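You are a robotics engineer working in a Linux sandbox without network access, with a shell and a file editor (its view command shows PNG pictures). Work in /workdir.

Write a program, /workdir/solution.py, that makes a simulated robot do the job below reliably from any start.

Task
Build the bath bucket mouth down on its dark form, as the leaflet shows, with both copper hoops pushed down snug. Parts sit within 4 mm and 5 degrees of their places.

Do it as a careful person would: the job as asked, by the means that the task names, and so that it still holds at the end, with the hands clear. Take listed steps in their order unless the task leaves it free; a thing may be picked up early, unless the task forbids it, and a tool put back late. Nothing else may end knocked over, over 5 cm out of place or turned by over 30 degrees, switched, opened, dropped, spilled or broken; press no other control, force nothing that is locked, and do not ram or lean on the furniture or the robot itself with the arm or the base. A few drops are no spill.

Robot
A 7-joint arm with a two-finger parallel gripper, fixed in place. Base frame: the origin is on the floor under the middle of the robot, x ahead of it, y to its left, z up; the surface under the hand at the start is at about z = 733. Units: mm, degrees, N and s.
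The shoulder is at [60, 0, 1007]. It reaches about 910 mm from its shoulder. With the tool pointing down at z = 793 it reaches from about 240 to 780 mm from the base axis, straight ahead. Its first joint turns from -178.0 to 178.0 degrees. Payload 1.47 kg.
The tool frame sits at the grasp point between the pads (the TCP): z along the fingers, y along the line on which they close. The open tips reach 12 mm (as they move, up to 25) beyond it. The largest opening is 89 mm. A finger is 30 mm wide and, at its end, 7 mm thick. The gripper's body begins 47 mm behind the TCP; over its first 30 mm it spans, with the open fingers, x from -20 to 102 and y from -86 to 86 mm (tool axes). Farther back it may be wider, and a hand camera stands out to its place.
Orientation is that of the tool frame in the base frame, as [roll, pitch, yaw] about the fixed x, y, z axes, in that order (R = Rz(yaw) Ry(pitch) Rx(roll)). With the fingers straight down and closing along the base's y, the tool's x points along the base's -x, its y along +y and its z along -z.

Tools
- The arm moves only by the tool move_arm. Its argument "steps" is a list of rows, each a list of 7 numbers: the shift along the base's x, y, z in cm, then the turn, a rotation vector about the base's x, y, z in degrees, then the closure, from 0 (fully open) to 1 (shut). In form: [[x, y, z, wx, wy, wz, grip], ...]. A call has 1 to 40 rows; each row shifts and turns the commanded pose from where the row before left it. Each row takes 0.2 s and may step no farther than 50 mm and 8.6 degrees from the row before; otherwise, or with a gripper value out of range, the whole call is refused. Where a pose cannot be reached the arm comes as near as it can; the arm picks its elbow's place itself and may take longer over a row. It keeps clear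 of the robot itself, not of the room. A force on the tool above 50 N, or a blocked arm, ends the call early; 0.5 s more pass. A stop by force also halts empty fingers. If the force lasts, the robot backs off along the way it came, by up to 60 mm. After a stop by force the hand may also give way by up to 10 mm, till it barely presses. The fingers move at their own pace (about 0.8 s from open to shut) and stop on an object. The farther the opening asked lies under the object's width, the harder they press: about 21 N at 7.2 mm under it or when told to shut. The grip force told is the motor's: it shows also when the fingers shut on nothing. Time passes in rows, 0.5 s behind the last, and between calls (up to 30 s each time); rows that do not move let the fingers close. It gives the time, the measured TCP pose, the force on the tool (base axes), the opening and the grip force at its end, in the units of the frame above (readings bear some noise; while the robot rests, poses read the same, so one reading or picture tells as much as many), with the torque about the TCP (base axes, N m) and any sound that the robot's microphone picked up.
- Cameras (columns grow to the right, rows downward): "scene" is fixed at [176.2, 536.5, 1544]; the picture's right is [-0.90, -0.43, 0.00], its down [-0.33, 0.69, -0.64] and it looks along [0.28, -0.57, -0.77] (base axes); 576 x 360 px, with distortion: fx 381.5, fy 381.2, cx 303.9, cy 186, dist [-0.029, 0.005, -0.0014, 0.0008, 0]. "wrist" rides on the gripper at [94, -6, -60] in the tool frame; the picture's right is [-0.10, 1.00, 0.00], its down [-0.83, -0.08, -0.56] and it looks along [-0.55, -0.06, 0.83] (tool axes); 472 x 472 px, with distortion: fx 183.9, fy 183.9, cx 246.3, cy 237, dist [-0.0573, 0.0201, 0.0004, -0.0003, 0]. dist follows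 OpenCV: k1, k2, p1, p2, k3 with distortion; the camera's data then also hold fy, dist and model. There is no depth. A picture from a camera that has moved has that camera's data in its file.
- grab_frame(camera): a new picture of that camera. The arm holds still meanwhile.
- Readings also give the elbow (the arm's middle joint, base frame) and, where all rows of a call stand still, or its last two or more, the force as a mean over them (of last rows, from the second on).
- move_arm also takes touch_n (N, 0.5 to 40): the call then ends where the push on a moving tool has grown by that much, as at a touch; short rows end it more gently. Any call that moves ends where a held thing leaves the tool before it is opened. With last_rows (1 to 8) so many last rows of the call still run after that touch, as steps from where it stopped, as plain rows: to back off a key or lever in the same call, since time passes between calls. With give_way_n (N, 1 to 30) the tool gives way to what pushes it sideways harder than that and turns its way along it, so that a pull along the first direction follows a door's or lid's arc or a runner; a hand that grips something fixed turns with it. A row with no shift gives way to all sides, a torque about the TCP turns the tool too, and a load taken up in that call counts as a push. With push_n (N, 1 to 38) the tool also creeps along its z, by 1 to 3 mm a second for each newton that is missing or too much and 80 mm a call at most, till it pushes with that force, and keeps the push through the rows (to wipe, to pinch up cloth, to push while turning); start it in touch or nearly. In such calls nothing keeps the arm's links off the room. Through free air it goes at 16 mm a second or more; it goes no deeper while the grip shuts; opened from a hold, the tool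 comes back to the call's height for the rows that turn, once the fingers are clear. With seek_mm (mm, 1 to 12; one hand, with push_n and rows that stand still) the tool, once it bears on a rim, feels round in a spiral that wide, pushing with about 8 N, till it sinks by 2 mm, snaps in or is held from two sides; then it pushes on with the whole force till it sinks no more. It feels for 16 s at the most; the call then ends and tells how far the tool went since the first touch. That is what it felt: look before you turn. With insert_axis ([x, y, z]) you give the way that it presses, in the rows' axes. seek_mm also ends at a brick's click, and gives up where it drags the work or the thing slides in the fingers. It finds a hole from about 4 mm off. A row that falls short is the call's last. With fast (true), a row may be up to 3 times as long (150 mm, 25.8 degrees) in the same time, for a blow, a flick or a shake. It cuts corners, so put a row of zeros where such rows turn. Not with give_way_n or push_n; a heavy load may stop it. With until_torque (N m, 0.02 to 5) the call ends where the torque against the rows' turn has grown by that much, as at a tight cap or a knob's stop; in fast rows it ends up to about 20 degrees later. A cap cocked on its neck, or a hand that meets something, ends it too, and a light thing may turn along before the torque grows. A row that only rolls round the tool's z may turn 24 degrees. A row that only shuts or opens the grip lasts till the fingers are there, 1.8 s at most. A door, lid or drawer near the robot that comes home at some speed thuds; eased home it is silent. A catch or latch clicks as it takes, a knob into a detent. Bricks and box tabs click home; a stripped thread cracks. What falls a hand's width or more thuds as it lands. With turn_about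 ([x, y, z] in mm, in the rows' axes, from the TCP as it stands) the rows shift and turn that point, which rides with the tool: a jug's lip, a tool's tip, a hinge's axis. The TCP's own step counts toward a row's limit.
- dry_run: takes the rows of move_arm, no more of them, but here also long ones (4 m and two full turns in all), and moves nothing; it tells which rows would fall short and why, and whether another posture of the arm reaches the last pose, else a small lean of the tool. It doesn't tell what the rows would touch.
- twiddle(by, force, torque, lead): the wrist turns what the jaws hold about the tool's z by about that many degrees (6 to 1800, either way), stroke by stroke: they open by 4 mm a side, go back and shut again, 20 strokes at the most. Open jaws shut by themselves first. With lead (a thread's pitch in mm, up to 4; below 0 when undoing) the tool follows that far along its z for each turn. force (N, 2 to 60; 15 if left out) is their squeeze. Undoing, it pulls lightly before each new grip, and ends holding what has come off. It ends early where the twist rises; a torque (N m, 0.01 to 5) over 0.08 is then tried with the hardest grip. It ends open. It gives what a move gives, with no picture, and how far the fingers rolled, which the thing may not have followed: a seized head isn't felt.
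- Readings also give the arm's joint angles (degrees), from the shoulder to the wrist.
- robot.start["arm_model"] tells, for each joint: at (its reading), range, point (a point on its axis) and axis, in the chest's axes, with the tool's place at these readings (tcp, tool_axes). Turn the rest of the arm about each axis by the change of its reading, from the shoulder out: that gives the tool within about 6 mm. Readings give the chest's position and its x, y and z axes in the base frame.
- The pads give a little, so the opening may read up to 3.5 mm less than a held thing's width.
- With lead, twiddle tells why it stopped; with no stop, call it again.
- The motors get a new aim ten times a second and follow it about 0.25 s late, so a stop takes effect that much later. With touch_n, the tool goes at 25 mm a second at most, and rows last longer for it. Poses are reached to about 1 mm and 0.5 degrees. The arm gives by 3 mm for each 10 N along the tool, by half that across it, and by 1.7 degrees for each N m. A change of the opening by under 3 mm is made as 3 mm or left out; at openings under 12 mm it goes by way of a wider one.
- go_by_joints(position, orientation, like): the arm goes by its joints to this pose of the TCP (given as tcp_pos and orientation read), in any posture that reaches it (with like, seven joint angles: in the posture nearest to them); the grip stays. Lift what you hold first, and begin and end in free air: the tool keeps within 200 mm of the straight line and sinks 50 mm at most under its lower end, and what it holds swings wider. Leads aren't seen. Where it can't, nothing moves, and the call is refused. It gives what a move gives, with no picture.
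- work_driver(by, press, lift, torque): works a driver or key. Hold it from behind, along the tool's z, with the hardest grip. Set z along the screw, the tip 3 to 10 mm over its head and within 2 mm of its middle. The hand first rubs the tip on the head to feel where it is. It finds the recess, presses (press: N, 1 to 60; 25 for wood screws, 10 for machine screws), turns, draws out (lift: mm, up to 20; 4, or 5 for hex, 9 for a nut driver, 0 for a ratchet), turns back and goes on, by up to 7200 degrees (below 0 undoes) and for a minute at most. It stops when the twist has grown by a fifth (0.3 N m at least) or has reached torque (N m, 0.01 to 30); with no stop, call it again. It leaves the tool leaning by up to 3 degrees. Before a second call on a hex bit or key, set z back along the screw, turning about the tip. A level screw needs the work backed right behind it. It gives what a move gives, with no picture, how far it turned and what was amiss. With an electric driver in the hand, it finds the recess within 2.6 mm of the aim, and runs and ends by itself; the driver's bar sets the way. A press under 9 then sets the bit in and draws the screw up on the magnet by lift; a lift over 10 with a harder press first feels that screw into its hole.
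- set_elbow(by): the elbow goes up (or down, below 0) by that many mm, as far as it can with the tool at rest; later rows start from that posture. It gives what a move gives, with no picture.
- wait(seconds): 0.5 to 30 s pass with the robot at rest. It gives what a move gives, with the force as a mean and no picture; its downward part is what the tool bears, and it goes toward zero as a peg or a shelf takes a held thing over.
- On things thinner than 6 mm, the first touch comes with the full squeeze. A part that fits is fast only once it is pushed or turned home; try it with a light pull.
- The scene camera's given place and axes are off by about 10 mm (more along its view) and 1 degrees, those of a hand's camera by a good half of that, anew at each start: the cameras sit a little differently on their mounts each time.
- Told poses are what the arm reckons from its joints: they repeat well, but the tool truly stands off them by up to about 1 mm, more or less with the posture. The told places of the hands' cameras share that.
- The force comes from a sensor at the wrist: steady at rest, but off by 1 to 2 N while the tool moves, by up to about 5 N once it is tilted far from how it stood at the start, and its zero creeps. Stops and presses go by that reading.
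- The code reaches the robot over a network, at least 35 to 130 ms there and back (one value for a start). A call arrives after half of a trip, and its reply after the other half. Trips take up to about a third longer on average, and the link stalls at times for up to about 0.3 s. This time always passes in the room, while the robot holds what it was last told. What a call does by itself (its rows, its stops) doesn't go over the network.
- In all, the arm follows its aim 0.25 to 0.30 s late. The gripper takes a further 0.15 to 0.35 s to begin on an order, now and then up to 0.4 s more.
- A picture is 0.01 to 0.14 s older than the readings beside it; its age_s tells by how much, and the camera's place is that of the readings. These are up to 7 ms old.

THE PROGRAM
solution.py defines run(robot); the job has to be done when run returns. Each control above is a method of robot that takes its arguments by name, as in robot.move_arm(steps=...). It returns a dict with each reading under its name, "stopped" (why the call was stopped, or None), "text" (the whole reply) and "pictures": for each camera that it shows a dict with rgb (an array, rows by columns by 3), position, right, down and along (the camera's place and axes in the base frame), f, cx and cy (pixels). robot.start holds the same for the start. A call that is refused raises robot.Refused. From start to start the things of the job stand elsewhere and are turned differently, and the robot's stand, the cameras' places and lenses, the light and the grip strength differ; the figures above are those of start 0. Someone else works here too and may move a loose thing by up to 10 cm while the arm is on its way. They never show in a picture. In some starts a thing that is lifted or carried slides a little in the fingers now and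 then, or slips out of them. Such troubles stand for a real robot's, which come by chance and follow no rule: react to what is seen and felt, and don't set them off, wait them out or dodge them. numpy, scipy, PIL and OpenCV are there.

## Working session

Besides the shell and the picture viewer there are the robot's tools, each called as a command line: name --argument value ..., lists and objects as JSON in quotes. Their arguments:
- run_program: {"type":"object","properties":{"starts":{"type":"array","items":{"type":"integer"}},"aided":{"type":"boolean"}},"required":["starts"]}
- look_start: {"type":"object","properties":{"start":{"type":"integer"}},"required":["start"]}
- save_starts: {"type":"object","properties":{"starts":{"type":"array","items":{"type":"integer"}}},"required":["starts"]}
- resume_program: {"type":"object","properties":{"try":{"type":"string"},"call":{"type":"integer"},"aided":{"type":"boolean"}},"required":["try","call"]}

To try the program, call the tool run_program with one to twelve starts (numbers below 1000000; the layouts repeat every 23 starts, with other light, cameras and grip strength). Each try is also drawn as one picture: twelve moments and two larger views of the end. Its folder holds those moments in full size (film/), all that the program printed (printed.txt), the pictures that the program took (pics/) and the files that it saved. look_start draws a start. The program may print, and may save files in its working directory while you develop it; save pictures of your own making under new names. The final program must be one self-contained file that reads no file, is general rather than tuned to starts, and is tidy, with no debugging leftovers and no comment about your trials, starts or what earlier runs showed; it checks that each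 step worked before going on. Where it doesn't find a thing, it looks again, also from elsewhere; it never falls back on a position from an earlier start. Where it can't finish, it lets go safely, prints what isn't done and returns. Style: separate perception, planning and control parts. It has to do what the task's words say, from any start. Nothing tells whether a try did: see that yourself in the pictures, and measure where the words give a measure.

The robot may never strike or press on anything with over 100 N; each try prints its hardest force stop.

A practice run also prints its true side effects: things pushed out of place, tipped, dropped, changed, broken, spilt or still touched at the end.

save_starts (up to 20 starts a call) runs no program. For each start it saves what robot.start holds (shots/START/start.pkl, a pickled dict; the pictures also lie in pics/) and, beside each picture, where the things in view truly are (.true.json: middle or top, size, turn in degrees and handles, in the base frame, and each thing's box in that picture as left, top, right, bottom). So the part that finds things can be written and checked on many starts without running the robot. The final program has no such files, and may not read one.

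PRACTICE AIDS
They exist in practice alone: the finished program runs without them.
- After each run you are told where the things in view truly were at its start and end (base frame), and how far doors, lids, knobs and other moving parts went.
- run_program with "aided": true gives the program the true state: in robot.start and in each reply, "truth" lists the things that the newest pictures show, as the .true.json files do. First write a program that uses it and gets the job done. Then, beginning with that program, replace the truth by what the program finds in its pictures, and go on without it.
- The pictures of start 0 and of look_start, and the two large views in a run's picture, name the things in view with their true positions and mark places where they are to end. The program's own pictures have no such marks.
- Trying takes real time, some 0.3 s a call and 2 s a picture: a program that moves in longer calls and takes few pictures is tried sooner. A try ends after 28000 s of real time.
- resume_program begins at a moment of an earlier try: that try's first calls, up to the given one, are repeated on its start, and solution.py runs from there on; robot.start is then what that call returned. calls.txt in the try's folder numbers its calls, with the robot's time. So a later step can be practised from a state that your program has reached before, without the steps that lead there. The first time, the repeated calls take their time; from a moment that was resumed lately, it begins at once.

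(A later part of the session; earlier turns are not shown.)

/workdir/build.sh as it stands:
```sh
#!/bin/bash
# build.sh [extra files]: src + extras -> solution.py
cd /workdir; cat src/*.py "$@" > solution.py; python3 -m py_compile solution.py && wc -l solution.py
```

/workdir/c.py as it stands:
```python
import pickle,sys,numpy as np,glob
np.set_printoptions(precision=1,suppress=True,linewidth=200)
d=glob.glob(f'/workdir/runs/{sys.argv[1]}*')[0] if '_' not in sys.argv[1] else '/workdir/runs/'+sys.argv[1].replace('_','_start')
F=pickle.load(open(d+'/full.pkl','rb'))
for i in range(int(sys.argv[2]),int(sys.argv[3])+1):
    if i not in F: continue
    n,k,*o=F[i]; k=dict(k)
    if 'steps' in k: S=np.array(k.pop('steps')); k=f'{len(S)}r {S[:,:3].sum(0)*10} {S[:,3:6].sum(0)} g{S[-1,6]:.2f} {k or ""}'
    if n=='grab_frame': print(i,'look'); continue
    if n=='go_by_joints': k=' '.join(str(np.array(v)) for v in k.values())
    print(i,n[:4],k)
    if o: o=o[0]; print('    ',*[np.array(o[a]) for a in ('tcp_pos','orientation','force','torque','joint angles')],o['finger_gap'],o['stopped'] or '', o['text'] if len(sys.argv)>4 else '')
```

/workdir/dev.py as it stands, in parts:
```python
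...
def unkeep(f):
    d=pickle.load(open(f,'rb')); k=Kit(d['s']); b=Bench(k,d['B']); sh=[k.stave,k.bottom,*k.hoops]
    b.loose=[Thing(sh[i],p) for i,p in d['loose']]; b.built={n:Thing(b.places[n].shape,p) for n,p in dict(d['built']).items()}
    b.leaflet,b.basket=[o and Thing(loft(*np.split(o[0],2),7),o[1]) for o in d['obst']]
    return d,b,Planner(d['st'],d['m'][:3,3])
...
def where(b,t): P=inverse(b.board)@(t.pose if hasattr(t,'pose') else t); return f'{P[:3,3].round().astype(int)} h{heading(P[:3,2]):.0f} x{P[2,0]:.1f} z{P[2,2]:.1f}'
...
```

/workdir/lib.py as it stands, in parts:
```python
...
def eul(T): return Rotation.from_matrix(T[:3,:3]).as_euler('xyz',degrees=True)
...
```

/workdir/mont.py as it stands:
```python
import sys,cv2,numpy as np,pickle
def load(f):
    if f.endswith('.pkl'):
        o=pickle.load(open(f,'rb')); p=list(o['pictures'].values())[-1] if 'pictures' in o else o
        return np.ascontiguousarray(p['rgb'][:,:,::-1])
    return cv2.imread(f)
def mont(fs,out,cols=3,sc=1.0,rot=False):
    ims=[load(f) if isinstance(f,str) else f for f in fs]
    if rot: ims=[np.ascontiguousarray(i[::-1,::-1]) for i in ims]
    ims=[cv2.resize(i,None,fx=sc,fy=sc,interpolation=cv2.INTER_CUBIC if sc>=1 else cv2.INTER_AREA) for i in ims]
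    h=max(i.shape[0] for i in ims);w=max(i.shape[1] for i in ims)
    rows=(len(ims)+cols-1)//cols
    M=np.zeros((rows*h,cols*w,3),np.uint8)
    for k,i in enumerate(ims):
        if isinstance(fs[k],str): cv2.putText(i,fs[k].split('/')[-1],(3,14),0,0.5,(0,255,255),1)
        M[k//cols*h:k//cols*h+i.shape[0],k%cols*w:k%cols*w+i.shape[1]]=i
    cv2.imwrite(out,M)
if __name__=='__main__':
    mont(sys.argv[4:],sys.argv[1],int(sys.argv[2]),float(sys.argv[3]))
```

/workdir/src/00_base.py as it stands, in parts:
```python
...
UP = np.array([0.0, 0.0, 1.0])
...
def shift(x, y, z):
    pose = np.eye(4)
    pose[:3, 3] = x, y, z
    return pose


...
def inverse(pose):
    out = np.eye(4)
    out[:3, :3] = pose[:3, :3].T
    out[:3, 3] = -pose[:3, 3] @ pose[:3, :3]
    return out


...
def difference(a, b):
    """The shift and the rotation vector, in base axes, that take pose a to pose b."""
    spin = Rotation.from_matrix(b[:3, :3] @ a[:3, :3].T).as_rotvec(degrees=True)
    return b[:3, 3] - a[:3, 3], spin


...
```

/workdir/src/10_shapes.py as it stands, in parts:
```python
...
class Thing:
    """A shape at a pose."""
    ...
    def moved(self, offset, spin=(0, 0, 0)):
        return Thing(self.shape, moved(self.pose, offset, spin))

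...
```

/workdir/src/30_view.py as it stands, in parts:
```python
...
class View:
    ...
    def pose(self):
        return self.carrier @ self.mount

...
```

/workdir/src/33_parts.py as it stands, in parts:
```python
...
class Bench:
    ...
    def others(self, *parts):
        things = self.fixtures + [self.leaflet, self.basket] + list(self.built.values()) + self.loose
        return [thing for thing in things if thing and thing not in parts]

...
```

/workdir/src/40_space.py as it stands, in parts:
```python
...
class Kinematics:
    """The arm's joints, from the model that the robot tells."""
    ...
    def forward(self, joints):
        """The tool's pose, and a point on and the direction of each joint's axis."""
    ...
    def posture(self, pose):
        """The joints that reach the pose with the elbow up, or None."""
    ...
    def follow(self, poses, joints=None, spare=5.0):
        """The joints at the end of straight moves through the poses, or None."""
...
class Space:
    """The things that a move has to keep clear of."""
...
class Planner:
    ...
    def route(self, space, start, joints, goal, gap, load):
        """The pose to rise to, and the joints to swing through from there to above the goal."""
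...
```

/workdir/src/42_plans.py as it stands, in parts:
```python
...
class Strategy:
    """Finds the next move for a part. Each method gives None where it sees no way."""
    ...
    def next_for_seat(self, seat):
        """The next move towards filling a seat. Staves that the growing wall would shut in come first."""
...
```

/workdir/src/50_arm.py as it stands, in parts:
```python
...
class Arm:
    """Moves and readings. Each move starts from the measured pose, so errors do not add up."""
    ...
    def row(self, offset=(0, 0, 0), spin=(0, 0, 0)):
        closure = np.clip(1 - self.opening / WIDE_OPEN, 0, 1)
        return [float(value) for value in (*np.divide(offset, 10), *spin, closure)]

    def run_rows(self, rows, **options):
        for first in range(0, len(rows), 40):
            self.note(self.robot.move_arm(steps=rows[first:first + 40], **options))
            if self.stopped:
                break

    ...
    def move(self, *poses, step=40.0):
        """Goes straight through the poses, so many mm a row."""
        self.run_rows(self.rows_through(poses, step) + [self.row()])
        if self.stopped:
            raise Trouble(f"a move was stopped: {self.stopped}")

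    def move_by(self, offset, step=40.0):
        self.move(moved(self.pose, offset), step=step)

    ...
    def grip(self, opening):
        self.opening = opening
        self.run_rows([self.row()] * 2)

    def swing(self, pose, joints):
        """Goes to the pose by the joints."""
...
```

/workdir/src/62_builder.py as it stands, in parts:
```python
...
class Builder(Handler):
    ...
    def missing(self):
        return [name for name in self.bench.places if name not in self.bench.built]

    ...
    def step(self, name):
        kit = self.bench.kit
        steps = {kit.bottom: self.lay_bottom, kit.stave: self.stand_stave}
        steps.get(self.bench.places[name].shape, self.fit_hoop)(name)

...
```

resume_program --try "020_start19" --call 102

```text
start 19: the program ran to its end; ended at 180 s after 12 calls; force stops 0; side effects: oke stave3 is still touched; picture: runs/023_start19/film.png
truly, at the start (base frame, mm): bucket bottom middle [397.0, 189.0, 821.0], turned -175.0 degrees; bucket stave middle [565.0, 117.0, 793.0], turned 94.0 degrees; bucket stave middle [571.0, 158.0, 793.0], turned 94.0 degrees; bucket stave middle [568.0, 198.0, 793.0], turned 94.0 degrees; bucket stave middle [585.0, 264.0, 794.0], turned 94.0 degrees; bucket stave middle [657.0, 240.0, 737.0], turned -47.0 degrees; bucket stave middle [520.0, 321.0, 793.0], turned 150.0 degrees; bucket stave middle [415.0, -210.0, 746.0], turned 132.0 degrees; bucket stave middle [602.0, -260.0, 793.0], turned -86.0 degrees; bucket stave middle [605.0, -300.0, 793.0], turned -86.0 degrees; bucket stave middle [608.0, -339.0, 793.0], turned -86.0 degrees; bucket stave middle [611.0, -379.0, 793.0], turned -86.0 degrees; bucket stave middle [614.0, -419.0, 793.0],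 turned -86.0 degrees; large copper hoop middle [378.0, 254.0, 749.0], turned -88.0 degrees; small copper hoop middle [446.0, -372.0, 749.0], turned -163.0 degrees; bucket form middle [477.0, -59.0, 785.0], turned -86.0 degrees
truly, at the end (base frame, mm): bucket bottom middle [476.0, -58.0, 835.0], turned -26.0 degrees; bucket stave middle [565.0, 117.0, 793.0], turned 94.0 degrees; bucket stave middle [571.0, 158.0, 793.0], turned 94.0 degrees; bucket stave middle [568.0, 198.0, 793.0], turned 94.0 degrees; bucket stave middle [585.0, 264.0, 794.0], turned 94.0 degrees; bucket stave middle [657.0, 240.0, 737.0], turned -47.0 degrees; bucket stave middle [520.0, 321.0, 793.0], turned 150.0 degrees; bucket stave middle [415.0, -210.0, 746.0], turned 132.0 degrees; bucket stave middle [602.0, -260.0, 793.0], turned -86.0 degrees; bucket stave middle [605.0, -300.0, 793.0], turned -86.0 degrees; bucket stave middle [608.0, -339.0, 793.0], turned -86.0 degrees; bucket stave middle [611.0, -379.0, 793.0], turned -86.0 degrees; bucket stave middle [614.0, -419.0, 793.0], turned -86.0 degrees; large copper hoop middle [378.0, 254.0, 749.0], turned -88.0 degrees; small copper hoop middle [446.0, -372.0, 749.0], turned -163.0 degrees; blue pyjama top middle [691.0, 516.0, 768.0], its own corners (two of the hem, then the upper outer ends) [[701.0, 438.0, 737.0], [688.0, 509.0, 737.0], [785.0, 573.0, 737.0], [618.0, 456.0, 737.0]], the middle of its top edge [708.0, 602.0, 741.0], 21% lying open
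resumed 020_start19/s_0102.pkl
EXC Trouble('a part did not come free') [('step', 1825), ('stand_stave', 1804), ('new', 1884), ('pick', 1658)]
```

```bash
cd /workdir && cat runs/023_start19/trace.txt; python c.py 023 109 114; python c.py 023 114 114 t | tail -n 22 | cut -c1-300; cat runs/021_start12/trace.txt; python c.py 021 185 189; cat runs/022_start12/trace.txt
```

```text
 103     0 STEP stave 1
 103     0  pick [132 314  53] h-41 x0.0 z1.0 c0 -> [-90   0  64] h-0 x0.1 z1.0
 109   172   seen 0.74 [ 0.1 -0.7  0. ] [ 0.2 -0.1  0.1] [132 314  53] h-33 x0.0 z1.0
 114   180   touch 15 35.51 [-2.5 -0.7  0. ] stopped in row 4: the force on
 114   180 TROUBLE a part did not come free
109 look
110 move 2r [1.  0.6 0.3] [0.4 0.4 0. ] g0.72 
     [585.2 265.2 886.1] [-179.7    0.5    3.9] [-0.3 -0.1 -0.2] [ 0.  -0.1 -0. ] [26.8 27.2 -0.2 93.9  0.6 59.3 22.4] 24.9  
111 move 8r [ -0.8   0.1 -28.2] [-0.1 -0.2  0. ] g0.72 {'touch_n': 8}
     [584.1 265.3 857.9] [-179.7    0.6    3.9] [-0.1 -0.2 -0.1] [ 0.1 -0.  -0. ] [26.8 29.  -0.1 95.9  0.6 55.5 22.5] 24.9  
112 move 2r [ 0.3  0.  -0. ] [-0.1 -0.3  0. ] g0.72 
     [583.7 265.3 857.7] [-179.6   -0.1    3.9] [-0.1 -0.1 -0.3] [ 0. -0. -0.] [26.9 28.5 -0.1 96.9  0.4 54.3 22.6] 24.9  
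113 move 2r [0. 0. 0.] [0. 0. 0.] g1.00 
     [583.8 265.2 857.7] [-179.7   -0.1    4. ] [ 0.1 -0.7 -0.3] [ 0.1 -0.   0. ] [26.9 28.5 -0.1 96.9  0.4 54.3 22.6] 10.8  
114 move 8r [ 0.  0. 36.] [0. 0. 0.] g1.00 {'touch_n': 15}
     [582.8 265.2 858.2] [-179.7    0.3    4. ] [-2.5 -0.7  0. ] [-0.   0.2  0. ] [26.8 28.6 -0.1 96.6  0.5 55.  22.5] 10.8 stopped in row 4: the force on the tool changed by as much as was asked; the commanded pose now lies on the row's line, as far along as the tool got 
114 move 8r [ 0.  0. 36.] [0. 0. 0.] g1.00 {'touch_n': 15}
     [582.8 265.2 858.2] [-179.7    0.3    4. ] [-2.5 -0.7  0. ] [-0.   0.2  0. ] [26.8 28.6 -0.1 96.6  0.5 55.  22.5] 10.8 stopped in row 4: the force on the tool changed by as much as was asked; the commanded pose now lies on the row's line, as far along as the tool got time_s: 179.7
tcp_pos: [582.8, 265.2, 858.2]
orientation: [-179.7, 0.3, 4.0]
force: [-2.5, -0.7, 0.0]
torque: [-0.04, 0.17, 0.02]
finger_gap: 10.8
grip_force: 27.9
joint angles: [26.8, 28.6, -0.1, 96.6, 0.5, 55.0, 22.5]
elbow: [226.1, 83.9, 1239.2]
joints allow a turn about the tool's z of: [180.0, -230.0]
chest position: [-0.1, -0.0, 1007.0]
chest axes: [[1.0, 0.0, 0.0], [0.0, 1.0, 0.0], [0.0, 0.0, 1.0]]
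stopped in row 4: the force on the tool changed by as much as was asked; the commanded pose now lies on the row's line, as far along as the tool got
 169     0 STEP stave 4
 169     0  pick [ 108 -364   52] h93 x0.1 z1.0 c0 -> [  0 -89  63] h90 x0.1 z1.0
 176   262   seen 0.73 [ 0.1 -0.5 -0.1] [-0.2  0.1  0.6] [ 108 -364   52] h92 x0.1 z1.0
 181   270  picked True 10.9 10.64 [-0.4  0.  -0.1]
 185   275   load 0.72 [ 0.1 -0.1  0.1] [-0.1 -0.1 -0. ]
 189   281   touch 5 3.6 [0.  0.3 1. ] stopped in row 9: the force on
 192   284   confirm 0.79 [ 0.3  0.1 -0.1] [-0.1  0.1 -0. ]
185 look
186 move 4r [ -4.7   5.1 -22. ] [ 0.2 -0.   0. ] g1.00 
     [478.9 287.2 884.4] [176.    0.1  44.9] [-0.2 -0.4  0.2] [ 0.1 -0.  -0. ] [ 35.1  12.1   0.8 116.3  -5.3  51.1  -5.7] 10.9  
187 move 3r [-3.9  4.3 -0. ] [ 0.2 -0.   0. ] g1.00 
     [475.2 291.8 885.2] [176.5  -0.3  44.9] [ 0.4 -0.4  0.3] [-0.  -0.1  0. ] [ 35.2  11.8   1.2 116.7  -4.7  50.8  -5.5] 10.9  
188 move 2r [-0.2 -0.3 -0.8] [-0.4 -0.1  0. ] g1.00 
     [475.  291.9 883.6] [176.3   0.2  44.9] [-0.1  0.1  0.1] [ 0. -0. -0.] [ 35.3  12.2   1.2 116.2  -5.   51.3  -5.3] 10.9  
189 move 9r [  0.   -0.4 -12.6] [ 0.1 -0.3  0. ] g1.00 {'touch_n': 5}
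     [475.2 291.5 874.6] [175.9   0.   44.9] [0.  0.3 1. ] [-0.  0. -0.] [ 35.5  12.9   1.1 117.1  -5.7  49.5  -4.6] 10.9 stopped in row 9: the force on the tool changed by as much as was asked; the commanded pose now lies on the row's line, as far along as the tool got 
 456     0 STEP stave 11
 456     0  pick [ 106 -279   26] h90 x1.0 z0.0 c8 -> [ 108 -331   52] h-90 x0.0 z1.0
 463   681   seen 0.51 [-1.9  4.7 -1.3] [179.9  -1.9   0.5] [ 111 -280   24] h-90 x1.0 z0.0
 463   681  picked False 60.9 47.14 [-0.1  0.   0.5]
```

```bash
cd /workdir && cat > x1.py <<'E'
def main(w):
    w.strategy = Strategy(w.planner, w.bench)
    try: w.step(w.missing()[0])
    except Trouble: pass
    a=w.arm
    for k in range(8):
        a.run_rows([a.row((0,0,1.5))]+[a.row()]*2); print(a.pose[:3,3],a.force,a.gap)
E
./build.sh dev.py x1.py
```

```text
1920 solution.py
```

resume_program --try "020_start19" --call 102

```text
start 19: the program ran to its end; ended at 189 s after 20 calls; force stops 0; side effects: oke stave3 is still touched; picture: runs/024_start19/film.png
truly, at the start (base frame, mm): bucket bottom middle [397.0, 189.0, 821.0], turned -175.0 degrees; bucket stave middle [565.0, 117.0, 793.0], turned 94.0 degrees; bucket stave middle [571.0, 158.0, 793.0], turned 94.0 degrees; bucket stave middle [568.0, 198.0, 793.0], turned 94.0 degrees; bucket stave middle [585.0, 264.0, 794.0], turned 94.0 degrees; bucket stave middle [657.0, 240.0, 737.0], turned -47.0 degrees; bucket stave middle [520.0, 321.0, 793.0], turned 150.0 degrees; bucket stave middle [415.0, -210.0, 746.0], turned 132.0 degrees; bucket stave middle [602.0, -260.0, 793.0], turned -86.0 degrees; bucket stave middle [605.0, -300.0, 793.0], turned -86.0 degrees; bucket stave middle [608.0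, -339.0, 793.0], turned -86.0 degrees; bucket stave middle [611.0, -379.0, 793.0], turned -86.0 degrees; bucket stave middle [614.0, -419.0, 793.0], turned -86.0 degrees; large copper hoop middle [378.0, 254.0, 749.0], turned -88.0 degrees; small copper hoop middle [446.0, -372.0, 749.0], turned -163.0 degrees; bucket form middle [477.0, -59.0, 785.0], turned -86.0 degrees
truly, at the end (base frame, mm): bucket bottom middle [476.0, -58.0, 835.0], turned -26.0 degrees; bucket stave middle [565.0, 117.0, 793.0], turned 94.0 degrees; bucket stave middle [571.0, 158.0, 793.0], turned 94.0 degrees; bucket stave middle [568.0, 198.0, 793.0], turned 94.0 degrees; bucket stave middle [586.0, 264.0, 798.0], turned 94.0 degrees; bucket stave middle [657.0, 240.0, 737.0], turned -47.0 degrees; bucket stave middle [520.0, 320.0, 793.0], turned 150.0 degrees; bucket stave middle [415.0, -210.0, 746.0], turned 132.0 degrees; bucket stave middle [602.0, -260.0, 793.0], turned -86.0 degrees; bucket stave middle [605.0, -300.0, 793.0], turned -86.0 degrees; bucket stave middle [608.0, -339.0, 793.0], turned -86.0 degrees; bucket stave middle [611.0, -379.0, 793.0], turned -86.0 degrees; bucket stave middle [614.0, -419.0, 793.0], turned -86.0 degrees; large copper hoop middle [378.0, 254.0, 749.0], turned -88.0 degrees; small copper hoop middle [446.0, -372.0, 749.0], turned -163.0 degrees; blue pyjama top middle [691.0, 516.0, 768.0], its own corners (two of the hem, then the upper outer ends) [[701.0, 438.0, 737.0], [688.0, 509.0, 737.0], [785.0, 573.0, 737.0], [618.0, 456.0, 737.0]], the middle of its top edge [708.0, 602.0, 741.0], 21% lying open
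resumed 023_start19/s_0103.pkl
[584.  265.3 858.7] [-2.9 -0.2 -2. ] 10.8
[584.  265.  858.9] [-2.3  1.6 -7.1] 10.8
[584.3 265.  859.1] [ -0.8   1.7 -10.2] 10.8
[584.1 265.  859.6] [ -1.2   0.8 -12.6] 10.8
[584.1 265.1 860.2] [ -1.1   2.  -13.8] 10.8
[583.7 265.2 860.9] [ -0.3   0.5 -14.9] 10.8
[583.8 264.7 861.5] [  0.    2.2 -16.5] 10.8
[583.4 265.3 862.4] [  0.1   0.9 -17.5] 10.8
```

```bash
cd /workdir && grep -n -B8 -m1 TROUBLE runs/020_start2/trace.txt | cut -c1-150; cat > t4.py <<'E'
from lib import *
for f in ('020_start12/s_0455','020_start2/s_0%s'%sys.argv[1]):
    d,b,pl=unkeep(f'runs/{f}.pkl'); S=Strategy(pl,b); K=pl.kinematics
    n=[n for n in b.places if n not in b.built][0]
    m=S.next_for_seat(b.places[n].pose); print(where(b,m.part),where(b,m.place))
    b.loose.remove(m.part); load=Thing(m.part.shape,inverse(m.grasp.pose)@m.part.pose)
    st=moved(m.grasp.pose,m.lift); q=K.posture(st); goal=moved(m.place@inverse(load.pose),44*UP)
    ab,stops=pl.route(Space(b.others()),st,q,goal,47,load)
    q=K.follow([st,ab],q)
    print(ab[:3,3],eul(ab),q)
    for s in stops:
        P=K.forward(s)[0]; print(P[:3,3],eul(P),s)
        print(np.array([K.forward(x)[0][:3,3] for x in np.linspace(q,s,7)]).T); q=s
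print(K.low,K.high)
E
python t4.py $(grep -B8 -m1 TROUBLE runs/020_start2/trace.txt | grep STEP | tail -n1 | cut -c2-4)
```

```text
90- 368   561  picked True 10.4 10.45 [-0.2  0.  -0.5]
91- 372   568   load 0.77 [-0.3 -0.1 -0.1] [ 0.4  0.2 -0.1]
92- 376   574   touch 5 2.03 [-0.2 -0.3  3.6] 
93- 379   578   confirm 0.7 [-0.7 -0.1 -0.2] [-0.1 -0.1  0.2]
94- 379   578 STEP stave 11
95- 379   578  pick [-123 -177    5] h84 x-1.0 z0.0 c8 -> [ 106 -360   51] h90 x0.0 z1.0
96- 386   587   seen 0.86 [-0.   0.4 -0.1] [ 0.1 -0.   0.1] [-124 -177    5] h84 x-1.0 z0.0
97- 391   596  picked True 45.5 46.26 [-0.1 -0.2 -0.6]
98: 393   597 TROUBLE a move was refused: it found no way there; nothing moved
[ 106 -279   26] h90 x1.0 z0.0 [ 108 -331   52] h-90 x0.0 z1.0
[675.3 241.2 890.4] [179.8  21.6 134.8] [ 26.8  36.6   0.9  81.7 -25.2  57.4 -94.5]
[710.  208.4 890.2] [180.  -66.  -45.1] [ 34.2  43.2   0.   85.7 -76.8  67.2 123.9]
[[675.3 676.8 680.5 686.1 693.3 701.5 710. ]
 [241.2 228.  216.7 208.4 203.8 203.6 208.4]
 [890.4 881.6 876.8 875.8 878.1 883.1 890.2]]
[-123 -177    5] h84 x-1.0 z0.0 [ 106 -360   51] h90 x0.0 z1.0
[ 369.7 -216.   913.1] [177.1  21.9  87.3] [-29.4 -21.3   2.2 151.7 -27.7  40.6 -95.4]
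[ 612.1 -374.3  913.1] [-180.   -70.   -85.4] [-19.   32.9   0.  100.9 -91.   59.4 129.8]
[[ 369.7  399.7  434.1  473.   516.1  562.8  612.1]
 [-216.  -245.5 -276.8 -307.6 -335.7 -358.7 -374.3]
 [ 913.2  918.4  921.2  922.   921.   918.   913.1]]
[-175. -116. -175.   -3. -175.  -95. -175.] [175. 118. 175. 181. 175. 178. 175.]
```

```bash
cd /workdir && cat > x1.py <<'E'
def run(robot):
    a=Arm(robot); K=Kinematics(robot.start)
    def P(p,e): T=shift(*p); T[:3,:3]=Rotation.from_euler('xyz',e,degrees=True).as_matrix(); return T
    def go(T):
        q=K.posture(T)
        try: a.swing(T,q); print('ok',q,a.joints)
        except Trouble as e:
            o,s=difference(a.pose,T); print('NO',q,robot.dry_run(steps=[a.row(o,s)])['text'][:400])
    for dz in (150,30):
      for e in ([180,-66,-45.1],[180,-45,-45.1],[180,-66,-15.1],[180,66,134.8]):
        go(P([675.3,241.2,890.4+dz],[179.8,21.6,134.8]))
        print(dz,e); go(P([710,208.4,890.2+dz],e))
E
./build.sh dev.py x1.py
```

```text
1925 solution.py
```

run_program --starts '[12]'

```text
start 12: the program ran to its end; ended at 67 s after 16 calls; force stops 0; side effects: none; picture: runs/025_start12/film.png
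truly, at the start (base frame, mm): bucket bottom middle [182.0, 502.0, 826.0], turned -135.0 degrees; bucket stave middle [374.0, 546.0, 798.0], turned 135.0 degrees; bucket stave middle [346.0, 574.0, 798.0], turned 135.0 degrees; bucket stave middle [318.0, 602.0, 798.0], turned 135.0 degrees; bucket stave middle [317.0, 711.0, 746.0], turned -91.0 degrees; bucket stave middle [263.0, 658.0, 798.0], turned 135.0 degrees; bucket stave middle [235.0, 686.0, 798.0], turned 135.0 degrees; bucket stave middle [610.0, 310.0, 798.0], turned -45.0 degrees; bucket stave middle [637.0, 282.0, 798.0], turned -45.0 degrees; bucket stave middle [665.0, 254.0, 798.0], turned -45.0 degrees; bucket stave middle [693.0, 226.0, 798.0], turned -45.0 degrees; bucket stave middle [721.0, 198.0, 798.0], turned -45.0 degrees; bucket stave middle [748.0, 170.0, 798.0], turned -45.0 degrees; large copper hoop middle [167.0, 520.0, 754.0], turned 63.0 degrees; small copper hoop middle [501.0, 94.0, 754.0], turned 34.0 degrees; bucket form middle [415.0, 352.0, 790.0], turned -45.0 degrees
truly, at the end (base frame, mm): bucket bottom middle [182.0, 502.0, 826.0], turned -135.0 degrees; bucket stave middle [374.0, 546.0, 798.0], turned 135.0 degrees; bucket stave middle [346.0, 574.0, 798.0], turned 135.0 degrees; bucket stave middle [318.0, 602.0, 798.0], turned 135.0 degrees; bucket stave middle [317.0, 711.0, 746.0], turned -91.0 degrees; bucket stave middle [263.0, 658.0, 798.0], turned 135.0 degrees; bucket stave middle [235.0, 686.0, 798.0], turned 135.0 degrees; bucket stave middle [610.0, 310.0, 798.0], turned -45.0 degrees; bucket stave middle [637.0, 282.0, 798.0], turned -45.0 degrees; bucket stave middle [665.0, 254.0, 798.0], turned -45.0 degrees; bucket stave middle [693.0,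 226.0, 798.0], turned -45.0 degrees; bucket stave middle [721.0, 198.0, 798.0], turned -45.0 degrees; bucket stave middle [748.0, 170.0, 798.0], turned -45.0 degrees; large copper hoop middle [167.0, 520.0, 754.0], turned 63.0 degrees; small copper hoop middle [501.0, 94.0, 754.0], turned 34.0 degrees; bath bucket leaflet middle [701.0, 469.0, 875.0], turned -48.0 degrees
ok [  28.5   33.3    0.    62.8  -21.1   78.1 -103. ] [  28.    33.4    0.7   62.4  -21.2   78.5 -103.1]
150 [180, -66, -45.1]
ok [ 34.8  31.8   0.   81.8 -71.1  72.  108.4] [ 36.   31.9  -1.8  81.8 -70.2  71.3 108.4]
ok [  28.5   33.3    0.    62.8  -21.1   78.1 -103. ] [  27.8   33.4    1.1   62.7  -21.8   78.2 -102.5]
150 [180, -45, -45.1]
ok [ 30.4  31.5   0.   73.5 -47.1  69.3  90.8] [ 30.2  31.4   0.3  73.8 -47.3  69.   90.8]
ok [  28.5   33.3    0.    62.8  -21.1   78.1 -103. ] [  27.8   33.6    1.1   62.4  -21.6   78.4 -103. ]
150 [180, -66, -15.1]
ok [ 24.7  16.4   0.  104.4 -91.   35.8 110. ] [ 26.4  16.4  -1.8 104.5 -90.7  35.6 109.9]
ok [  28.5   33.3    0.    62.8  -21.1   78.1 -103. ] [  27.4   33.3    1.8   62.8  -22.    78.2 -102.5]
150 [180, 66, 134.8]
ok [ 34.8  31.8   0.   81.7 -71.   72.1 -71.6] [ 34.8  31.9  -0.1  81.5 -70.8  72.2 -71.8]
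ok [ 27.6  34.8   0.   79.6 -23.6  60.9 -96.4] [ 28.   34.8  -0.5  79.6 -23.5  60.7 -96.3]
30 [180, -66, -45.1]
ok [ 34.3  40.3   0.   85.9 -75.7  67.9 121.1] [ 35.7  40.2  -2.1  86.2 -74.7  66.8 120.9]
ok [ 27.6  34.8   0.   79.6 -23.6  60.9 -96.4] [ 26.8  35.2   1.2  79.  -24.2  61.4 -96.1]
30 [180, -45, -45.1]
ok [ 29.3  36.9   0.   83.  -52.7  58.9 102.6] [ 31.7  36.8  -3.3  83.3 -51.   57.8 102. ]
ok [ 27.6  34.8   0.   79.6 -23.6  60.9 -96.4] [ 26.7  35.1   1.3  79.2 -24.5  61.4 -96.2]
30 [180, -66, -15.1]
ok [  25.3   27.1    0.   106.2 -107.    38.2  130.3] [  24.7   27.     0.7  106.4 -107.6   38.6  130.6]
ok [ 27.6  34.8   0.   79.6 -23.6  60.9 -96.4] [ 27.3  35.2   0.5  78.9 -23.9  61.4 -96.5]
30 [180, 66, 134.8]
ok [ 34.3  40.4   0.   85.8 -75.6  68.  -58.9] [ 34.1  40.4   0.2  85.8 -75.7  68.  -58.7]
```

```bash
cd /workdir && cat > x1.py <<'E'
def run(robot):
    a=Arm(robot); K=Kinematics(robot.start)
    def P(p,e): T=shift(*p); T[:3,:3]=Rotation.from_euler('xyz',e,degrees=True).as_matrix(); return T
    def go(T,n=''):
        q=K.posture(T)
        try: a.swing(T,q); print(n,'ok')
        except Trouble as e:
            o,s=difference(a.pose,T); print(n,'NO',q,robot.dry_run(steps=[a.row(o,s)])['text'][:300])
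    def tests():
      for dz in (150,30,0):
        for e in ([180,-66,-45.1],[180,-20,-45.1]):
          go(P([675.3,241.2,890.4+dz+H],[179.8,21.6,134.8]))
          go(P([710,208.4,890.2+dz+H],e),(dz+H,e))
    H=0; a.grip(47); tests()
    go(P([665,254,920],[180,0,135])); a.grip(24); a.move(P([665,254,863],[180,0,135-90]) if 0 else P([665,254,920],[180,0,45])); a.move(P([665,254,863],[180,0,45])); a.grip(0); print(a.gap); a.move_by((0,0,200))
    H=100; tests()
E
./build.sh dev.py x1.py
```

```text
1929 solution.py
```

run_program --starts '[12]'

```text
start 12: the program crashed; ended at 67 s after 19 calls; force stops 0; side effects: oke stave8 is still touched; picture: runs/026_start12/film.png
truly, at the start (base frame, mm): bucket bottom middle [182.0, 502.0, 826.0], turned -135.0 degrees; bucket stave middle [374.0, 546.0, 798.0], turned 135.0 degrees; bucket stave middle [346.0, 574.0, 798.0], turned 135.0 degrees; bucket stave middle [318.0, 602.0, 798.0], turned 135.0 degrees; bucket stave middle [317.0, 711.0, 746.0], turned -91.0 degrees; bucket stave middle [263.0, 658.0, 798.0], turned 135.0 degrees; bucket stave middle [235.0, 686.0, 798.0], turned 135.0 degrees; bucket stave middle [610.0, 310.0, 798.0], turned -45.0 degrees; bucket stave middle [637.0, 282.0, 798.0], turned -45.0 degrees; bucket stave middle [665.0, 254.0, 798.0], turned -45.0 degrees; bucket stave middle [693.0, 226.0, 798.0], turned -45.0 degrees; bucket stave middle [721.0, 198.0, 798.0], turned -45.0 degrees; bucket stave middle [748.0, 170.0, 798.0], turned -45.0 degrees; large copper hoop middle [167.0, 520.0, 754.0], turned 63.0 degrees; small copper hoop middle [501.0, 94.0, 754.0], turned 34.0 degrees; bucket form middle [415.0, 352.0, 790.0], turned -45.0 degrees
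truly, at the end (base frame, mm): bucket bottom middle [183.0, 501.0, 826.0], turned -135.0 degrees; bucket stave middle [375.0, 546.0, 798.0], turned 135.0 degrees; bucket stave middle [347.0, 574.0, 798.0], turned 135.0 degrees; bucket stave middle [319.0, 602.0, 798.0], turned 135.0 degrees; bucket stave middle [318.0, 711.0, 746.0], turned -91.0 degrees; bucket stave middle [264.0, 657.0, 798.0], turned 135.0 degrees; bucket stave middle [236.0, 685.0, 798.0], turned 135.0 degrees; bucket stave middle [610.0, 309.0, 798.0], turned -45.0 degrees; bucket stave middle [638.0, 282.0, 798.0], turned -45.0 degrees; bucket stave middle [665.0, 253.0, 988.0], turned -45.0 degrees; bucket stave middle [638.0, 182.0, 769.0], turned -55.0 degrees; bucket stave middle [721.0, 198.0, 798.0], turned -45.0 degrees; bucket stave middle [749.0, 170.0, 798.0], turned -45.0 degrees; large copper hoop middle [167.0, 519.0, 754.0], turned 63.0 degrees; small copper hoop middle [501.0, 93.0, 754.0], turned 34.0 degrees; bath bucket leaflet middle [701.0, 469.0, 875.0], turned -48.0 degrees
 ok
(150, [180, -66, -45.1]) ok
 ok
(150, [180, -20, -45.1]) ok
 ok
(30, [180, -66, -45.1]) ok
 ok
(30, [180, -20, -45.1]) ok
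 ok
(0, [180, -66, -45.1]) ok
 ok
(0, [180, -20, -45.1]) ok
 ok
11.2
Traceback (most recent call last):
  File "solution.py", line 1929, in run
    H=100; tests()
           ~~~~~^^
  File "solution.py", line 1925, in tests
    go(P([675.3,241.2,890.4+dz+H],[179.8,21.6,134.8]))
    ~~^^^^^^^^^^^^^^^^^^^^^^^^^^^^^^^^^^^^^^^^^^^^^^^^
  File "solution.py", line 1919, in go
    try: a.swing(T,q); print(n,'ok')
         ~~~~~~~^^^^^
  File "solution.py", line 1502, in swing
    like=joints.tolist()))
         ^^^^^^^^^^^^^
AttributeError: 'NoneType' object has no attribute 'tolist'
```

```bash
cd /workdir && sed -n 60,183p src/30_view.py; cat src/33_parts.py
```

```text
    def edge_map(self):
        """Per pixel: how near a clear edge is (0 to 1), and the unit vector across that edge."""
        smooth = cv2.GaussianBlur(self.colour, (0, 0), 0.6)
        dx, dy = (cv2.Scharr(smooth, -1, *order, scale=1 / 32) for order in ((1, 0), (0, 1)))
        xx, xy, yy = (dx * dx).sum(2), (dx * dy).sum(2), (dy * dy).sum(2)
        strength, angle = np.hypot(xx - yy, 2 * xy) ** 0.5, np.arctan2(2 * xy, xx - yy) / 2
        across = np.stack([np.cos(angle), np.sin(angle)], -1)
        grid = np.indices(angle.shape)[::-1].transpose(1, 2, 0)
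        crest = strength >= np.maximum(sample(strength, grid + across), sample(strength, grid - across))
        gap, nearest = ndimage.distance_transform_edt(~crest | (strength < 2.5), return_indices=True)
        strength, across = strength[tuple(nearest)], across[tuple(nearest)]
        nearness = np.exp(-gap ** 2 / 4.5) * strength ** 2 / (strength ** 2 + 16)
        return np.dstack([nearness, across]).astype(np.float32)

    def edge_support(self, starts, ends, count, others=()):
        """For points along straight edges: how well the picture bears them out, and if it shows them."""
        shares = ((np.arange(count) + 0.5) / count)[:, None]
        points = starts[..., None, :] + shares * (ends - starts)[..., None, :]
        pixels = self.project(points)
        shown = self.shows(pixels)
        for other in others:
            shown[shown] = ~other.hides(self.eye, points[shown], 1.5)
        at = pixels[shown].round().astype(int)
        found = self.edge_map[at[:, 1], at[:, 0]]
        along = np.broadcast_to(unit(pixels[..., -1:, :] - pixels[..., :1, :]), pixels.shape)[shown]
        support = np.zeros(shown.shape)
        support[shown] = found[:, 0] * np.exp(-(found[:, 1:] * along).sum(1) ** 2 / 0.08)
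        return support, shown


def visible_edges(view, thing, others):
    """The edge points of the thing that the view should show, and their stretches."""
    eye = view.eye
    places, stretches, first, second = thing.shape.edges.transpose(1, 0, 2)
    sight = unit(apply(inverse(thing.pose), eye) - places)
    a, b = (sight * first).sum(1), (sight * second).sum(1)
    crease = ((first * second).sum(1) < 0.7) & (np.minimum(a, b) > 0.15)
    chosen = np.flatnonzero((a * b < 0) | crease)
    points = apply(thing.pose, places[chosen] + 3 * sight[chosen])
    keep = view.shows(view.project(points))
    for other in others:
        if keep.any() and other.may_hide(eye, thing):
            keep[keep] = ~other.hides(eye, points[keep])
    return apply(thing.pose, places[chosen[keep]]), stretches[chosen[keep]] @ thing.pose[:3, :3].T


class EdgeMatch:
    """The steps in colour that the views show near the edges of some things.

    Per edge point: `gains` tells how its image moves across the edge as it moves (pixels per mm),
    `offsets` (pixels) and `strengths` describe the three strongest steps within reach.
    """

    def __init__(self, views, things, others, reach):
        parts = []
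        for number, view in enumerate(views):
            points, stretches = map(np.vstack, zip(*(visible_edges(view, thing, others) for thing in things)))
            parts.append((np.full(len(points), number), points, *self.look_across(view, points, stretches, reach)))
        self.numbers, self.points, self.gains, self.offsets, self.strengths, self.weights = map(
            np.concatenate, zip(*parts))

    @staticmethod
    def look_across(view, points, stretches, reach):
        pixels = view.project(points[:, None] + np.vstack([np.zeros(3), 0.1 * np.eye(3)]))
        motion = (pixels[:, 1:] - pixels[:, :1]) * 10
        along = np.einsum("nk,nkj->nj", stretches, motion)
        across = unit(along[:, ::-1] * [1, -1])
        steps = np.arange(-reach - 1.5, reach + 1.6, 0.5)
        line = pixels[:, :1] + steps[:, None] * across[:, None]
        profile = sum(sample(view.colour, line + share * along[:, None]) for share in (-0.33, 0, 0.33)) / 3
        slope = np.linalg.norm(profile[:, 4:] - profile[:, :-4], axis=2) / 2
        before, here, after = slope[:, :-2], slope[:, 1:-1], slope[:, 2:]
        peak = (here >= before) & (here > after)
        offset = steps[3:-3] + peak * 0.25 * (after - before) / np.maximum(2 * here - before - after, 1e-3)
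        best = np.argsort(-here * peak, axis=1)[:, :3]
        return (np.einsum("nkj,nj->nk", motion, across), np.take_along_axis(offset, best, 1),
                np.take_along_axis(here * peak, best, 1), np.minimum(np.linalg.norm(along, axis=1), 6) / 4)

    def agreement(self, moves, spread):
        clarity = self.strengths ** 2 / (self.strengths ** 2 + 16)
        return clarity * np.exp(-0.5 * ((self.offsets - moves) / spread) ** 2)

    def score(self):
        """The share of the expected edges that the pictures show."""
        return float(self.weights @ self.agreement(0, 0.7).max(1) / (self.weights.sum() + 3))

    def rigid_motion(self, origin):
        """How the images move as the points shift and turn about the origin, in base axes."""
        return np.c_[self.gains, np.radians(np.cross(self.points - origin, self.gains))]

    def solve(self, jacobian, spread, stiffness, rest=0.0):
        """The change of parameters that lays the edges on the steps, held by springs to `rest`."""
        change = np.zeros(jacobian.shape[1])
        for width in spread * np.array([1.6, 1.3, 1, 1, 1]):
            pull = self.agreement((jacobian @ change)[:, None], width)
            pull *= self.weights[:, None] / (pull.sum(1, keepdims=True) + 0.2)
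            change = np.linalg.solve((jacobian.T * pull.sum(1)) @ jacobian + stiffness,
                                     jacobian.T @ (pull * self.offsets).sum(1) + stiffness @ (rest + 0 * change))
        return change


ROUGH = ((7, 2.5), (4, 1.2), (3, 0.6), (2, 0.5))
FINE = ROUGH[1:]
LOOSE, STEADY = (0.3,) * 6, (4.0,) * 6


def fit(views, thing, others=(), stages=FINE, stiffness=LOOSE):
    """The thing moved onto its edges, and its score.

    Stages are (reach, spread) in pixels. The stiffness holds it back along and about its own axes.
    """
    pose = thing.pose
    axes = np.kron(np.eye(2), pose[:3, :3])
    for reach, spread in stages:
        match = EdgeMatch(views, [Thing(thing.shape, pose)], others, reach)
        change = match.solve(match.rigid_motion(pose[:3, 3]), spread, axes * stiffness @ axes.T,
                             np.concatenate(difference(pose, thing.pose)))
        pose = moved(pose, change[:3], change[3:])
    found = Thing(thing.shape, pose)
    return found, EdgeMatch(views, [found], others, 2).score()


# ======================================================================================
# Perception: the parts
# ======================================================================================


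def nearest_views(views, point, count=7):
    showing = [view for view in views if view.shows(view.project(point))] or views
    return sorted(showing, key=lambda view: np.linalg.norm(view.eye - point))[:count]


def separation(a, b, limit=10.0):
    """The room between two things, up to the limit; below 0 where they overlap."""
    if np.linalg.norm(a.centre - b.centre) > a.shape.radius + b.shape.radius + limit:
        return limit
    return min(p.distance(apply(q.pose, np.vstack([q.shape.edges[:, 0], q.shape.hulls[0].centre])), limit).min()
               for p, q in ((a, b), (b, a)))


def swing_outline(views, line, outline, centres, covers=()):
    """Swings a flat outline round a line, from each of these centres (along it, away from it).

    Gives the best support that the views lend it, and its frame there: x along the line.
    """
    base = frame(line.mean(0), line[1] - line[0], x=(0.3, 0.5, 0.8))
    along, away = base[:3, 2], level(np.arange(0, 360, 4.0)) @ base[:3, :3].T
    flat = np.add(outline, np.reshape(centres, (-1, 1, 1, 2)))
    corners = base[:3, 3] + flat[..., :1] * along + flat[..., 1:] * away[:, None]
    covers = [thing for thing in covers if thing.distance(line, 40.0).min() < 40]
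    support, shown = line_support(nearest_views(views, base[:3, 3]), corners, np.roll(corners, 1, 2), 3, covers)
    score = np.sqrt(support.sum(0) / (shown.sum(0) + 1)).mean(-1)
    k, n = np.unravel_index(score.argmax(), score.shape)
    return score[k, n], frame(corners[k, n].mean(0), np.cross(along, away[n]), x=along)


def stave_guesses(views, lines, kit, covers):
    """Scored poses of staves that have one of the lines as an edge."""
    half_length, half_width = kit.stave_length / 2, 22.0 * kit.scale
    oblong = np.array([(-1, -1), (1, -1), (1, 1), (-1, 1)]) * (half_length, half_width)
    for line in lines:
        half, ways = np.linalg.norm(line[1] - line[0]) / 2, []
        if 14 < half < half_length + 8:
            ways.append((0, oblong, [(sign * (half_length - half), half_width + more)
                                     for sign in (-1, 1) for more in (-1, 1)]))
        if 14 < half < half_width + 5:
            ways.append((1, oblong[:, ::-1], [(aside, half_length) for aside in (-3, 0, 3)]))
        for long_axis, outline, centres in ways:
            score, pose = swing_outline(views, line, outline, centres, covers)
            yield score, frame(pose[:3, 3] - 3 * abs(pose[2, 2]) * UP, pose[:3, long_axis], x=pose[:3, 2])


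def bottom_guesses(views, lines, kit):
    outline = dodecagon(kit.bottom_apothem, 0)[:, :2]
    for line in lines:
        if 28 < np.linalg.norm(line[1] - line[0]) < 50:
            yield swing_outline(views, line, outline, [(0, kit.bottom_apothem)])


def hoop_guesses(lines, kit):
    """Scored poses of level circles that many of the lines are chords of."""
    radius, chords = kit.hoop_radii.mean(), (lines[:, 1] - lines[:, 0]) * (1, 1, 0)
    lengths = np.minimum(np.linalg.norm(chords, axis=1, keepdims=True), radius)
    inward = np.cross(UP, unit(chords)) * np.sqrt(radius ** 2 - lengths ** 2 / 12)
    centres = np.vstack([lines.mean(1) + inward, lines.mean(1) - inward])
    sectors = np.degrees(np.arctan2(*np.vstack([inward, -inward]).T[:2])) // 10
    for centre in centres:
        near = np.linalg.norm((centres - centre) * (1, 1, 0.5), axis=1) < 9
        yield len(set(sectors[near])) / 36, shift(*centres[near].mean(0) - 3 * UP)


def best_guesses(guesses, least, count, apart):
    """The best poses that differ from each other."""
    chosen = []
    for score, pose in sorted(guesses, key=lambda guess: -guess[0]):
        if score > least and all(np.linalg.norm(pose[:3, 3] - other[:3, 3]) > apart for other in chosen):
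            chosen.append(pose)
    return chosen[:count]


def best_fit(views, things, others, stages=ROUGH):
    """The best fit from these starts, and its score, which is the lower the more it cuts into others."""
    views, fits = nearest_views(views, things[0].centre), []
    for thing in things:
        found, score = fit(views, thing, others, stages)
        overlap = -min([separation(found, other, 0.0) + 1.5 for other in others] + [0])
        fits.append((found, score - 0.03 * min(overlap, 4)))
    return max(fits, key=lambda entry: entry[1])


def turned_over(stave):
    """The stave in the four ways in which it may fill its place."""
    return [Thing(stave.shape, stave.pose @ turn(*spin)) for spin in np.vstack([np.zeros(3), 180 * np.eye(3)])]


def fit_stave(views, stave, others):
    """The best fit of a stave near this pose, whichever way round it lies, and its score."""
    stave, score = best_fit(views, turned_over(stave), others)
    for _ in range(3):
        nearby = [Thing(stave.shape, stave.pose @ change) for sign in (-1, 1) for change in (
            shift(3 * sign, 0, 0), shift(0, 3 * sign, 0), shift(0, 0, 4 * sign), turn(0, 0, 9 * sign),
            turn(0, 4 * sign, 0))]
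        rival, better = best_fit(views, turned_over(stave)[1:] + nearby, others, FINE)
        if better < score + 0.01:
            return (rival, better) if better > score else (stave, score)
        stave, score = rival, better
    return stave, score


def fit_load(view, load):
    """A held part as the view shows it, in the tool's frame, and its score. It may have slid between the pads."""
    tool, across = view.carrier, load.pose[1, :3] ** 2
    stiffness = np.r_[1 + 15 * across, 1 + 15 * (1 - across)]
    down, fits = unit(-tool[2, :3] * (1, 0, 1) + (0, 0, 0.1)), []
    for slide, spin in itertools.product((0, 4, 8), (0, 6, -6, 13, -13)):
        start = Thing(load.shape, tool @ shift(0, 0, 18) @ turn(0, spin, 0) @ shift(*slide * down - 18 * UP) @ load.pose)
        found, score = fit([view], start, (), ROUGH, stiffness)
        fits.append((Thing(load.shape, inverse(tool) @ found.pose), score - 0.05 * bool(slide or spin)))
    return max(fits, key=lambda entry: entry[1])


def find_leaflet(lines, board, table):
    """The leaning sheet behind the board, as a wedge; None if the lines show none."""
    local = apply(inverse(board), lines)
    lines = lines[(local[..., 0].min(1) > 150) & (lines[..., 2].min(1) > table + 25)]
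    lengths = np.linalg.norm(lines[:, 1] - lines[:, 0], axis=1)
    found = [(800, None, None)]
    for line in lines[(lengths > 50) & (np.abs(lines[:, 1, 2] - lines[:, 0, 2]) < 4)][:40]:
        back = np.cross(line[1] - line[0], UP)
        for lean in range(10, 46, 2):
            sheet = frame(line.mean(0), UP, x=back * (back @ board[:3, 0])) @ turn(0, lean, 0)
            on = np.abs(apply(inverse(sheet), lines)[..., 0]).max(1) < 4
            found.append((lengths[on].sum(), sheet, lines[on]))
    _, sheet, lines = max(found, key=lambda entry: entry[0])
    if sheet is None:
        return None
    ys = np.percentile(apply(inverse(sheet), lines)[..., 1], (0.5, 99.5)) + (-8, 8)
    foot = (table - sheet[2, 3]) / sheet[2, 2]
    return Thing(box((-2, 80), ys, (foot, foot + 0.75 * (ys[1] - ys[0])), spacing=8), sheet)


def find_basket(lines, scores, table):
    """The basket, from the corner that two sides of its rim make; None if the lines show none."""
    lengths = np.linalg.norm(lines[:, 1] - lines[:, 0], axis=1)
    keep = (lines[..., 2].min(1) > table + 45) & (np.ptp(lines[..., 2], axis=1) < 12) & (lengths > 55)
    lines, weights = lines[keep], (lengths * scores ** 2)[keep]
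    found = [(25, None, None)]
    for a, b in itertools.permutations(lines[:40], 2):
        u, v = unit((a[1] - a[0]) * (1, 1, 0)), unit((b[1] - b[0]) * (1, 1, 0))
        corner = a.mean(0) + u * (u @ (b.mean(0) - a.mean(0)))
        rim = frame(corner, UP, x=a.mean(0) - corner)
        if abs(u @ v) < 0.1 and (b.mean(0) - corner) @ rim[:3, 1] > 0:
            local = apply(inverse(rim), lines)
            arms = [((np.abs(local[..., 1 - k]) < 8) & (np.abs(local[..., k] - 150) < 160)
                     & (np.abs(local[..., 2]) < 10)).all(1) for k in (0, 1)]
            if min(arm.sum() for arm in arms) > 0:
                rim = rim @ shift(*(np.average(local[arms[1 - k], :, k].mean(1), weights=weights[arms[1 - k]])
                                    for k in (0, 1)), local[arms[0] | arms[1], :, 2].mean())
                found.append((2 * np.sqrt(weights[arms[0]].sum() * weights[arms[1]].sum()), rim, rim[2, 3] - table))
    _, rim, height = max(found, key=lambda entry: entry[0])
    if rim is None:
        return None
    outline = np.array([(-3, 10, 0), (10, -3, 0), (325, -3, 0), (325, 325, 0), (-3, 325, 0)])
    return Thing(loft(outline - height * UP, outline + 3 * UP, spacing=6), rim)


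class Bench:
    """What is known of the things on the table. Parts are loose until they are built in."""

    def __init__(self, kit, board):
        self.kit, self.board = kit, board
        self.table_height = board[2, 3] - kit.board_thickness
        table = box((-900, 900), (-900, 900), (-200, -kit.board_thickness), spacing=100)
        self.fixtures = [Thing(table, board)] + kit.fixtures(board)
        self.leaflet = self.basket = None
        self.built, self.loose = {}, []
        self.places = {name: Thing(part.shape, board @ part.pose) for name, part in kit.places.items()}

    def others(self, *parts):
        things = self.fixtures + [self.leaflet, self.basket] + list(self.built.values()) + self.loose
        return [thing for thing in things if thing and thing not in parts]

    def loose_of(self, shape):
        return [part for part in self.loose if part.shape is shape]

    def is_racked(self, stave):
        foot = apply(inverse(self.board) @ stave.pose, (0, 0, -self.kit.stave_length / 2))
        return stave.pose[2, 2] > 0.97 and np.linalg.norm(foot - self.kit.slots, axis=1).min() < 8

    def is_over_table(self, point):
        """Whether the point lies among the things that are known to stand on the table."""
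        corners = np.vstack([thing.corners for thing in (self.fixtures[1], self.leaflet, self.basket) if thing])
        return cv2.pointPolygonTest(cv2.convexHull(np.float32(corners[:, :2])), tuple(point[:2]), True) > -20

    def may_rest(self, part, slack=4.5):
        """Whether the part would touch something there, and be inside nothing."""
        gap = min(separation(part, other) for other in self.others(part, self.basket, self.leaflet))
        return abs(gap) < slack and all(thing.distance(part.centre[None]) > least
                                        for thing, least in ((self.leaflet, 12), (self.basket, 0)) if thing)

    def resting(self, part):
        """The part, raised out of the table or the board if it seems to be sunk into them."""
        sunk = [-min(separation(part.moved(lift * UP), other) for other in self.fixtures[:2]) for lift in (0, 1)]
        return part.moved(np.clip(sunk[0], 0, 3) * (sunk[0] - sunk[1] > 0.8) * UP)

    def settled(self, stave):
        """A lying stave as it would drop flat on the table, if nothing fixed is under it."""
        centre = np.r_[stave.centre[:2], self.table_height + self.kit.stave_thickness / 2]
        flat = Thing(stave.shape, frame(centre, stave.pose[:3, 2] * (1, 1, 0), x=stave.pose[2, 0] * UP))
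        return flat if separation(flat, self.fixtures[1]) > 0 else stave

    def find_again(self, views, part, guesses=()):
        """Corrects the pose of a loose part from new views, and gives the part as it is now."""
        others = self.others(part)
        found, score = fit(views, part, others, ROUGH, STEADY)
        nearby = [part.moved(way * axis) for way in (5, -5, 11, -11) for axis in part.pose[:3, :3].T]
        rival, better = best_fit(views, [part, *nearby, *guesses], others)
        if part.shape is self.kit.stave:
            rival, better = fit_stave(views, rival, others)
        if better > score + 0.07:
            found, score = rival, better
        if score < 0.45:
            raise Trouble("a part is not where it was")
        self.loose[self.loose.index(part)] = found = self.resting(found)
        return found

    def survey(self, views):
        """Finds all loose parts and obstacles anew."""
        kit, board, earlier, self.loose = self.kit, self.board, self.loose, []
        lines, scores = find_lines(views, self.table_height - 5, self.table_height + 185)

        def unexplained(count=400):
            return lines[apart_from(lines, self.others(), 3)][:count]

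        def seen_before(*shapes):
            return [part.pose for part in earlier if part.shape in shapes]

        self.leaflet = self.leaflet or find_leaflet(lines, board, self.table_height)
        aside = apart_from(lines, self.others(), 15)
        aside &= kit.board.hulls[0].distance(apply(inverse(board), lines) * (1, 1, 0)).min(1) > 0
        self.basket = self.basket or find_basket(lines[aside], scores[aside], self.table_height)

        if self.lacks(kit.bottom):
            poses = best_guesses(bottom_guesses(views, unexplained(), kit), 0.3, 6, 8) + seen_before(kit.bottom)
            poses += [board @ shift(*kit.stand) @ shift(x, y, kit.bottom_apothem) @ turn(90, 0, 0)
                      for x in (-10, 10) for y in (-20, 0, 20)]
            self.adopt(views, [Thing(kit.bottom, pose @ shift(0, 0, z)) for pose in poses for z in (-4, 4)], 0.5)
        poses = best_guesses(hoop_guesses(unexplained(900), kit), 0.12, 6, 30) + seen_before(*kit.hoops)
        self.adopt(views, [Thing(hoop, pose) for pose in poses for hoop in kit.hoops if self.lacks(hoop)], 0.42)
        poses = [board @ shift(x, 0, 0) @ kit.in_slot(slot, np.sign(slot[1]))
                 for slot in kit.slots for x in (-24, -12, 0, 12, 24)] + seen_before(kit.stave)
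        covers = []
        for _ in range(2):
            if self.lacks(kit.stave):
                guesses = [(score, pose) for score, pose in stave_guesses(views, unexplained(), kit, covers)
                           if score > 0.4 and self.may_rest(Thing(kit.stave, pose), 11)]
                poses += best_guesses(guesses, 0.4, 40, 8)
                self.adopt(views, [Thing(kit.stave, pose) for pose in poses], 0.5)
                poses, covers = [], self.others(*self.fixtures, self.leaflet, self.basket)

    def lacks(self, shape):
        return sum(thing.shape is shape for thing in self.others()) < (STAVES if shape is self.kit.stave else 1)

    def adopt(self, views, guesses, least):
        """Takes in the guesses that the views bear out, the surest first."""
        fits = [best_fit(views, [guess], self.others()) for guess in guesses]
        is_stave = bool(guesses) and guesses[0].shape is self.kit.stave
        if is_stave:
            poses = best_guesses([(score, part.pose) for part, score in fits], 0.28, 30, 4)
            fits = [best_fit(views, turned_over(Thing(self.kit.stave, pose)), self.others()) for pose in poses]
        for part, _ in sorted(fits, key=lambda found: -found[1]):
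            twins = [other for other in self.others() if abs(other.shape.radius / part.shape.radius - 1) < 0.1
                     and np.linalg.norm(part.centre - other.centre) < 0.15 * part.shape.radius]
            if self.lacks(part.shape) and not twins:
                part, score = best_fit(views, [part], self.others())
                if is_stave and score > 0.4:
                    part, score = fit_stave(views, part, self.others())
                if score > least and self.may_rest(part):
                    self.loose.append(self.resting(part))
```

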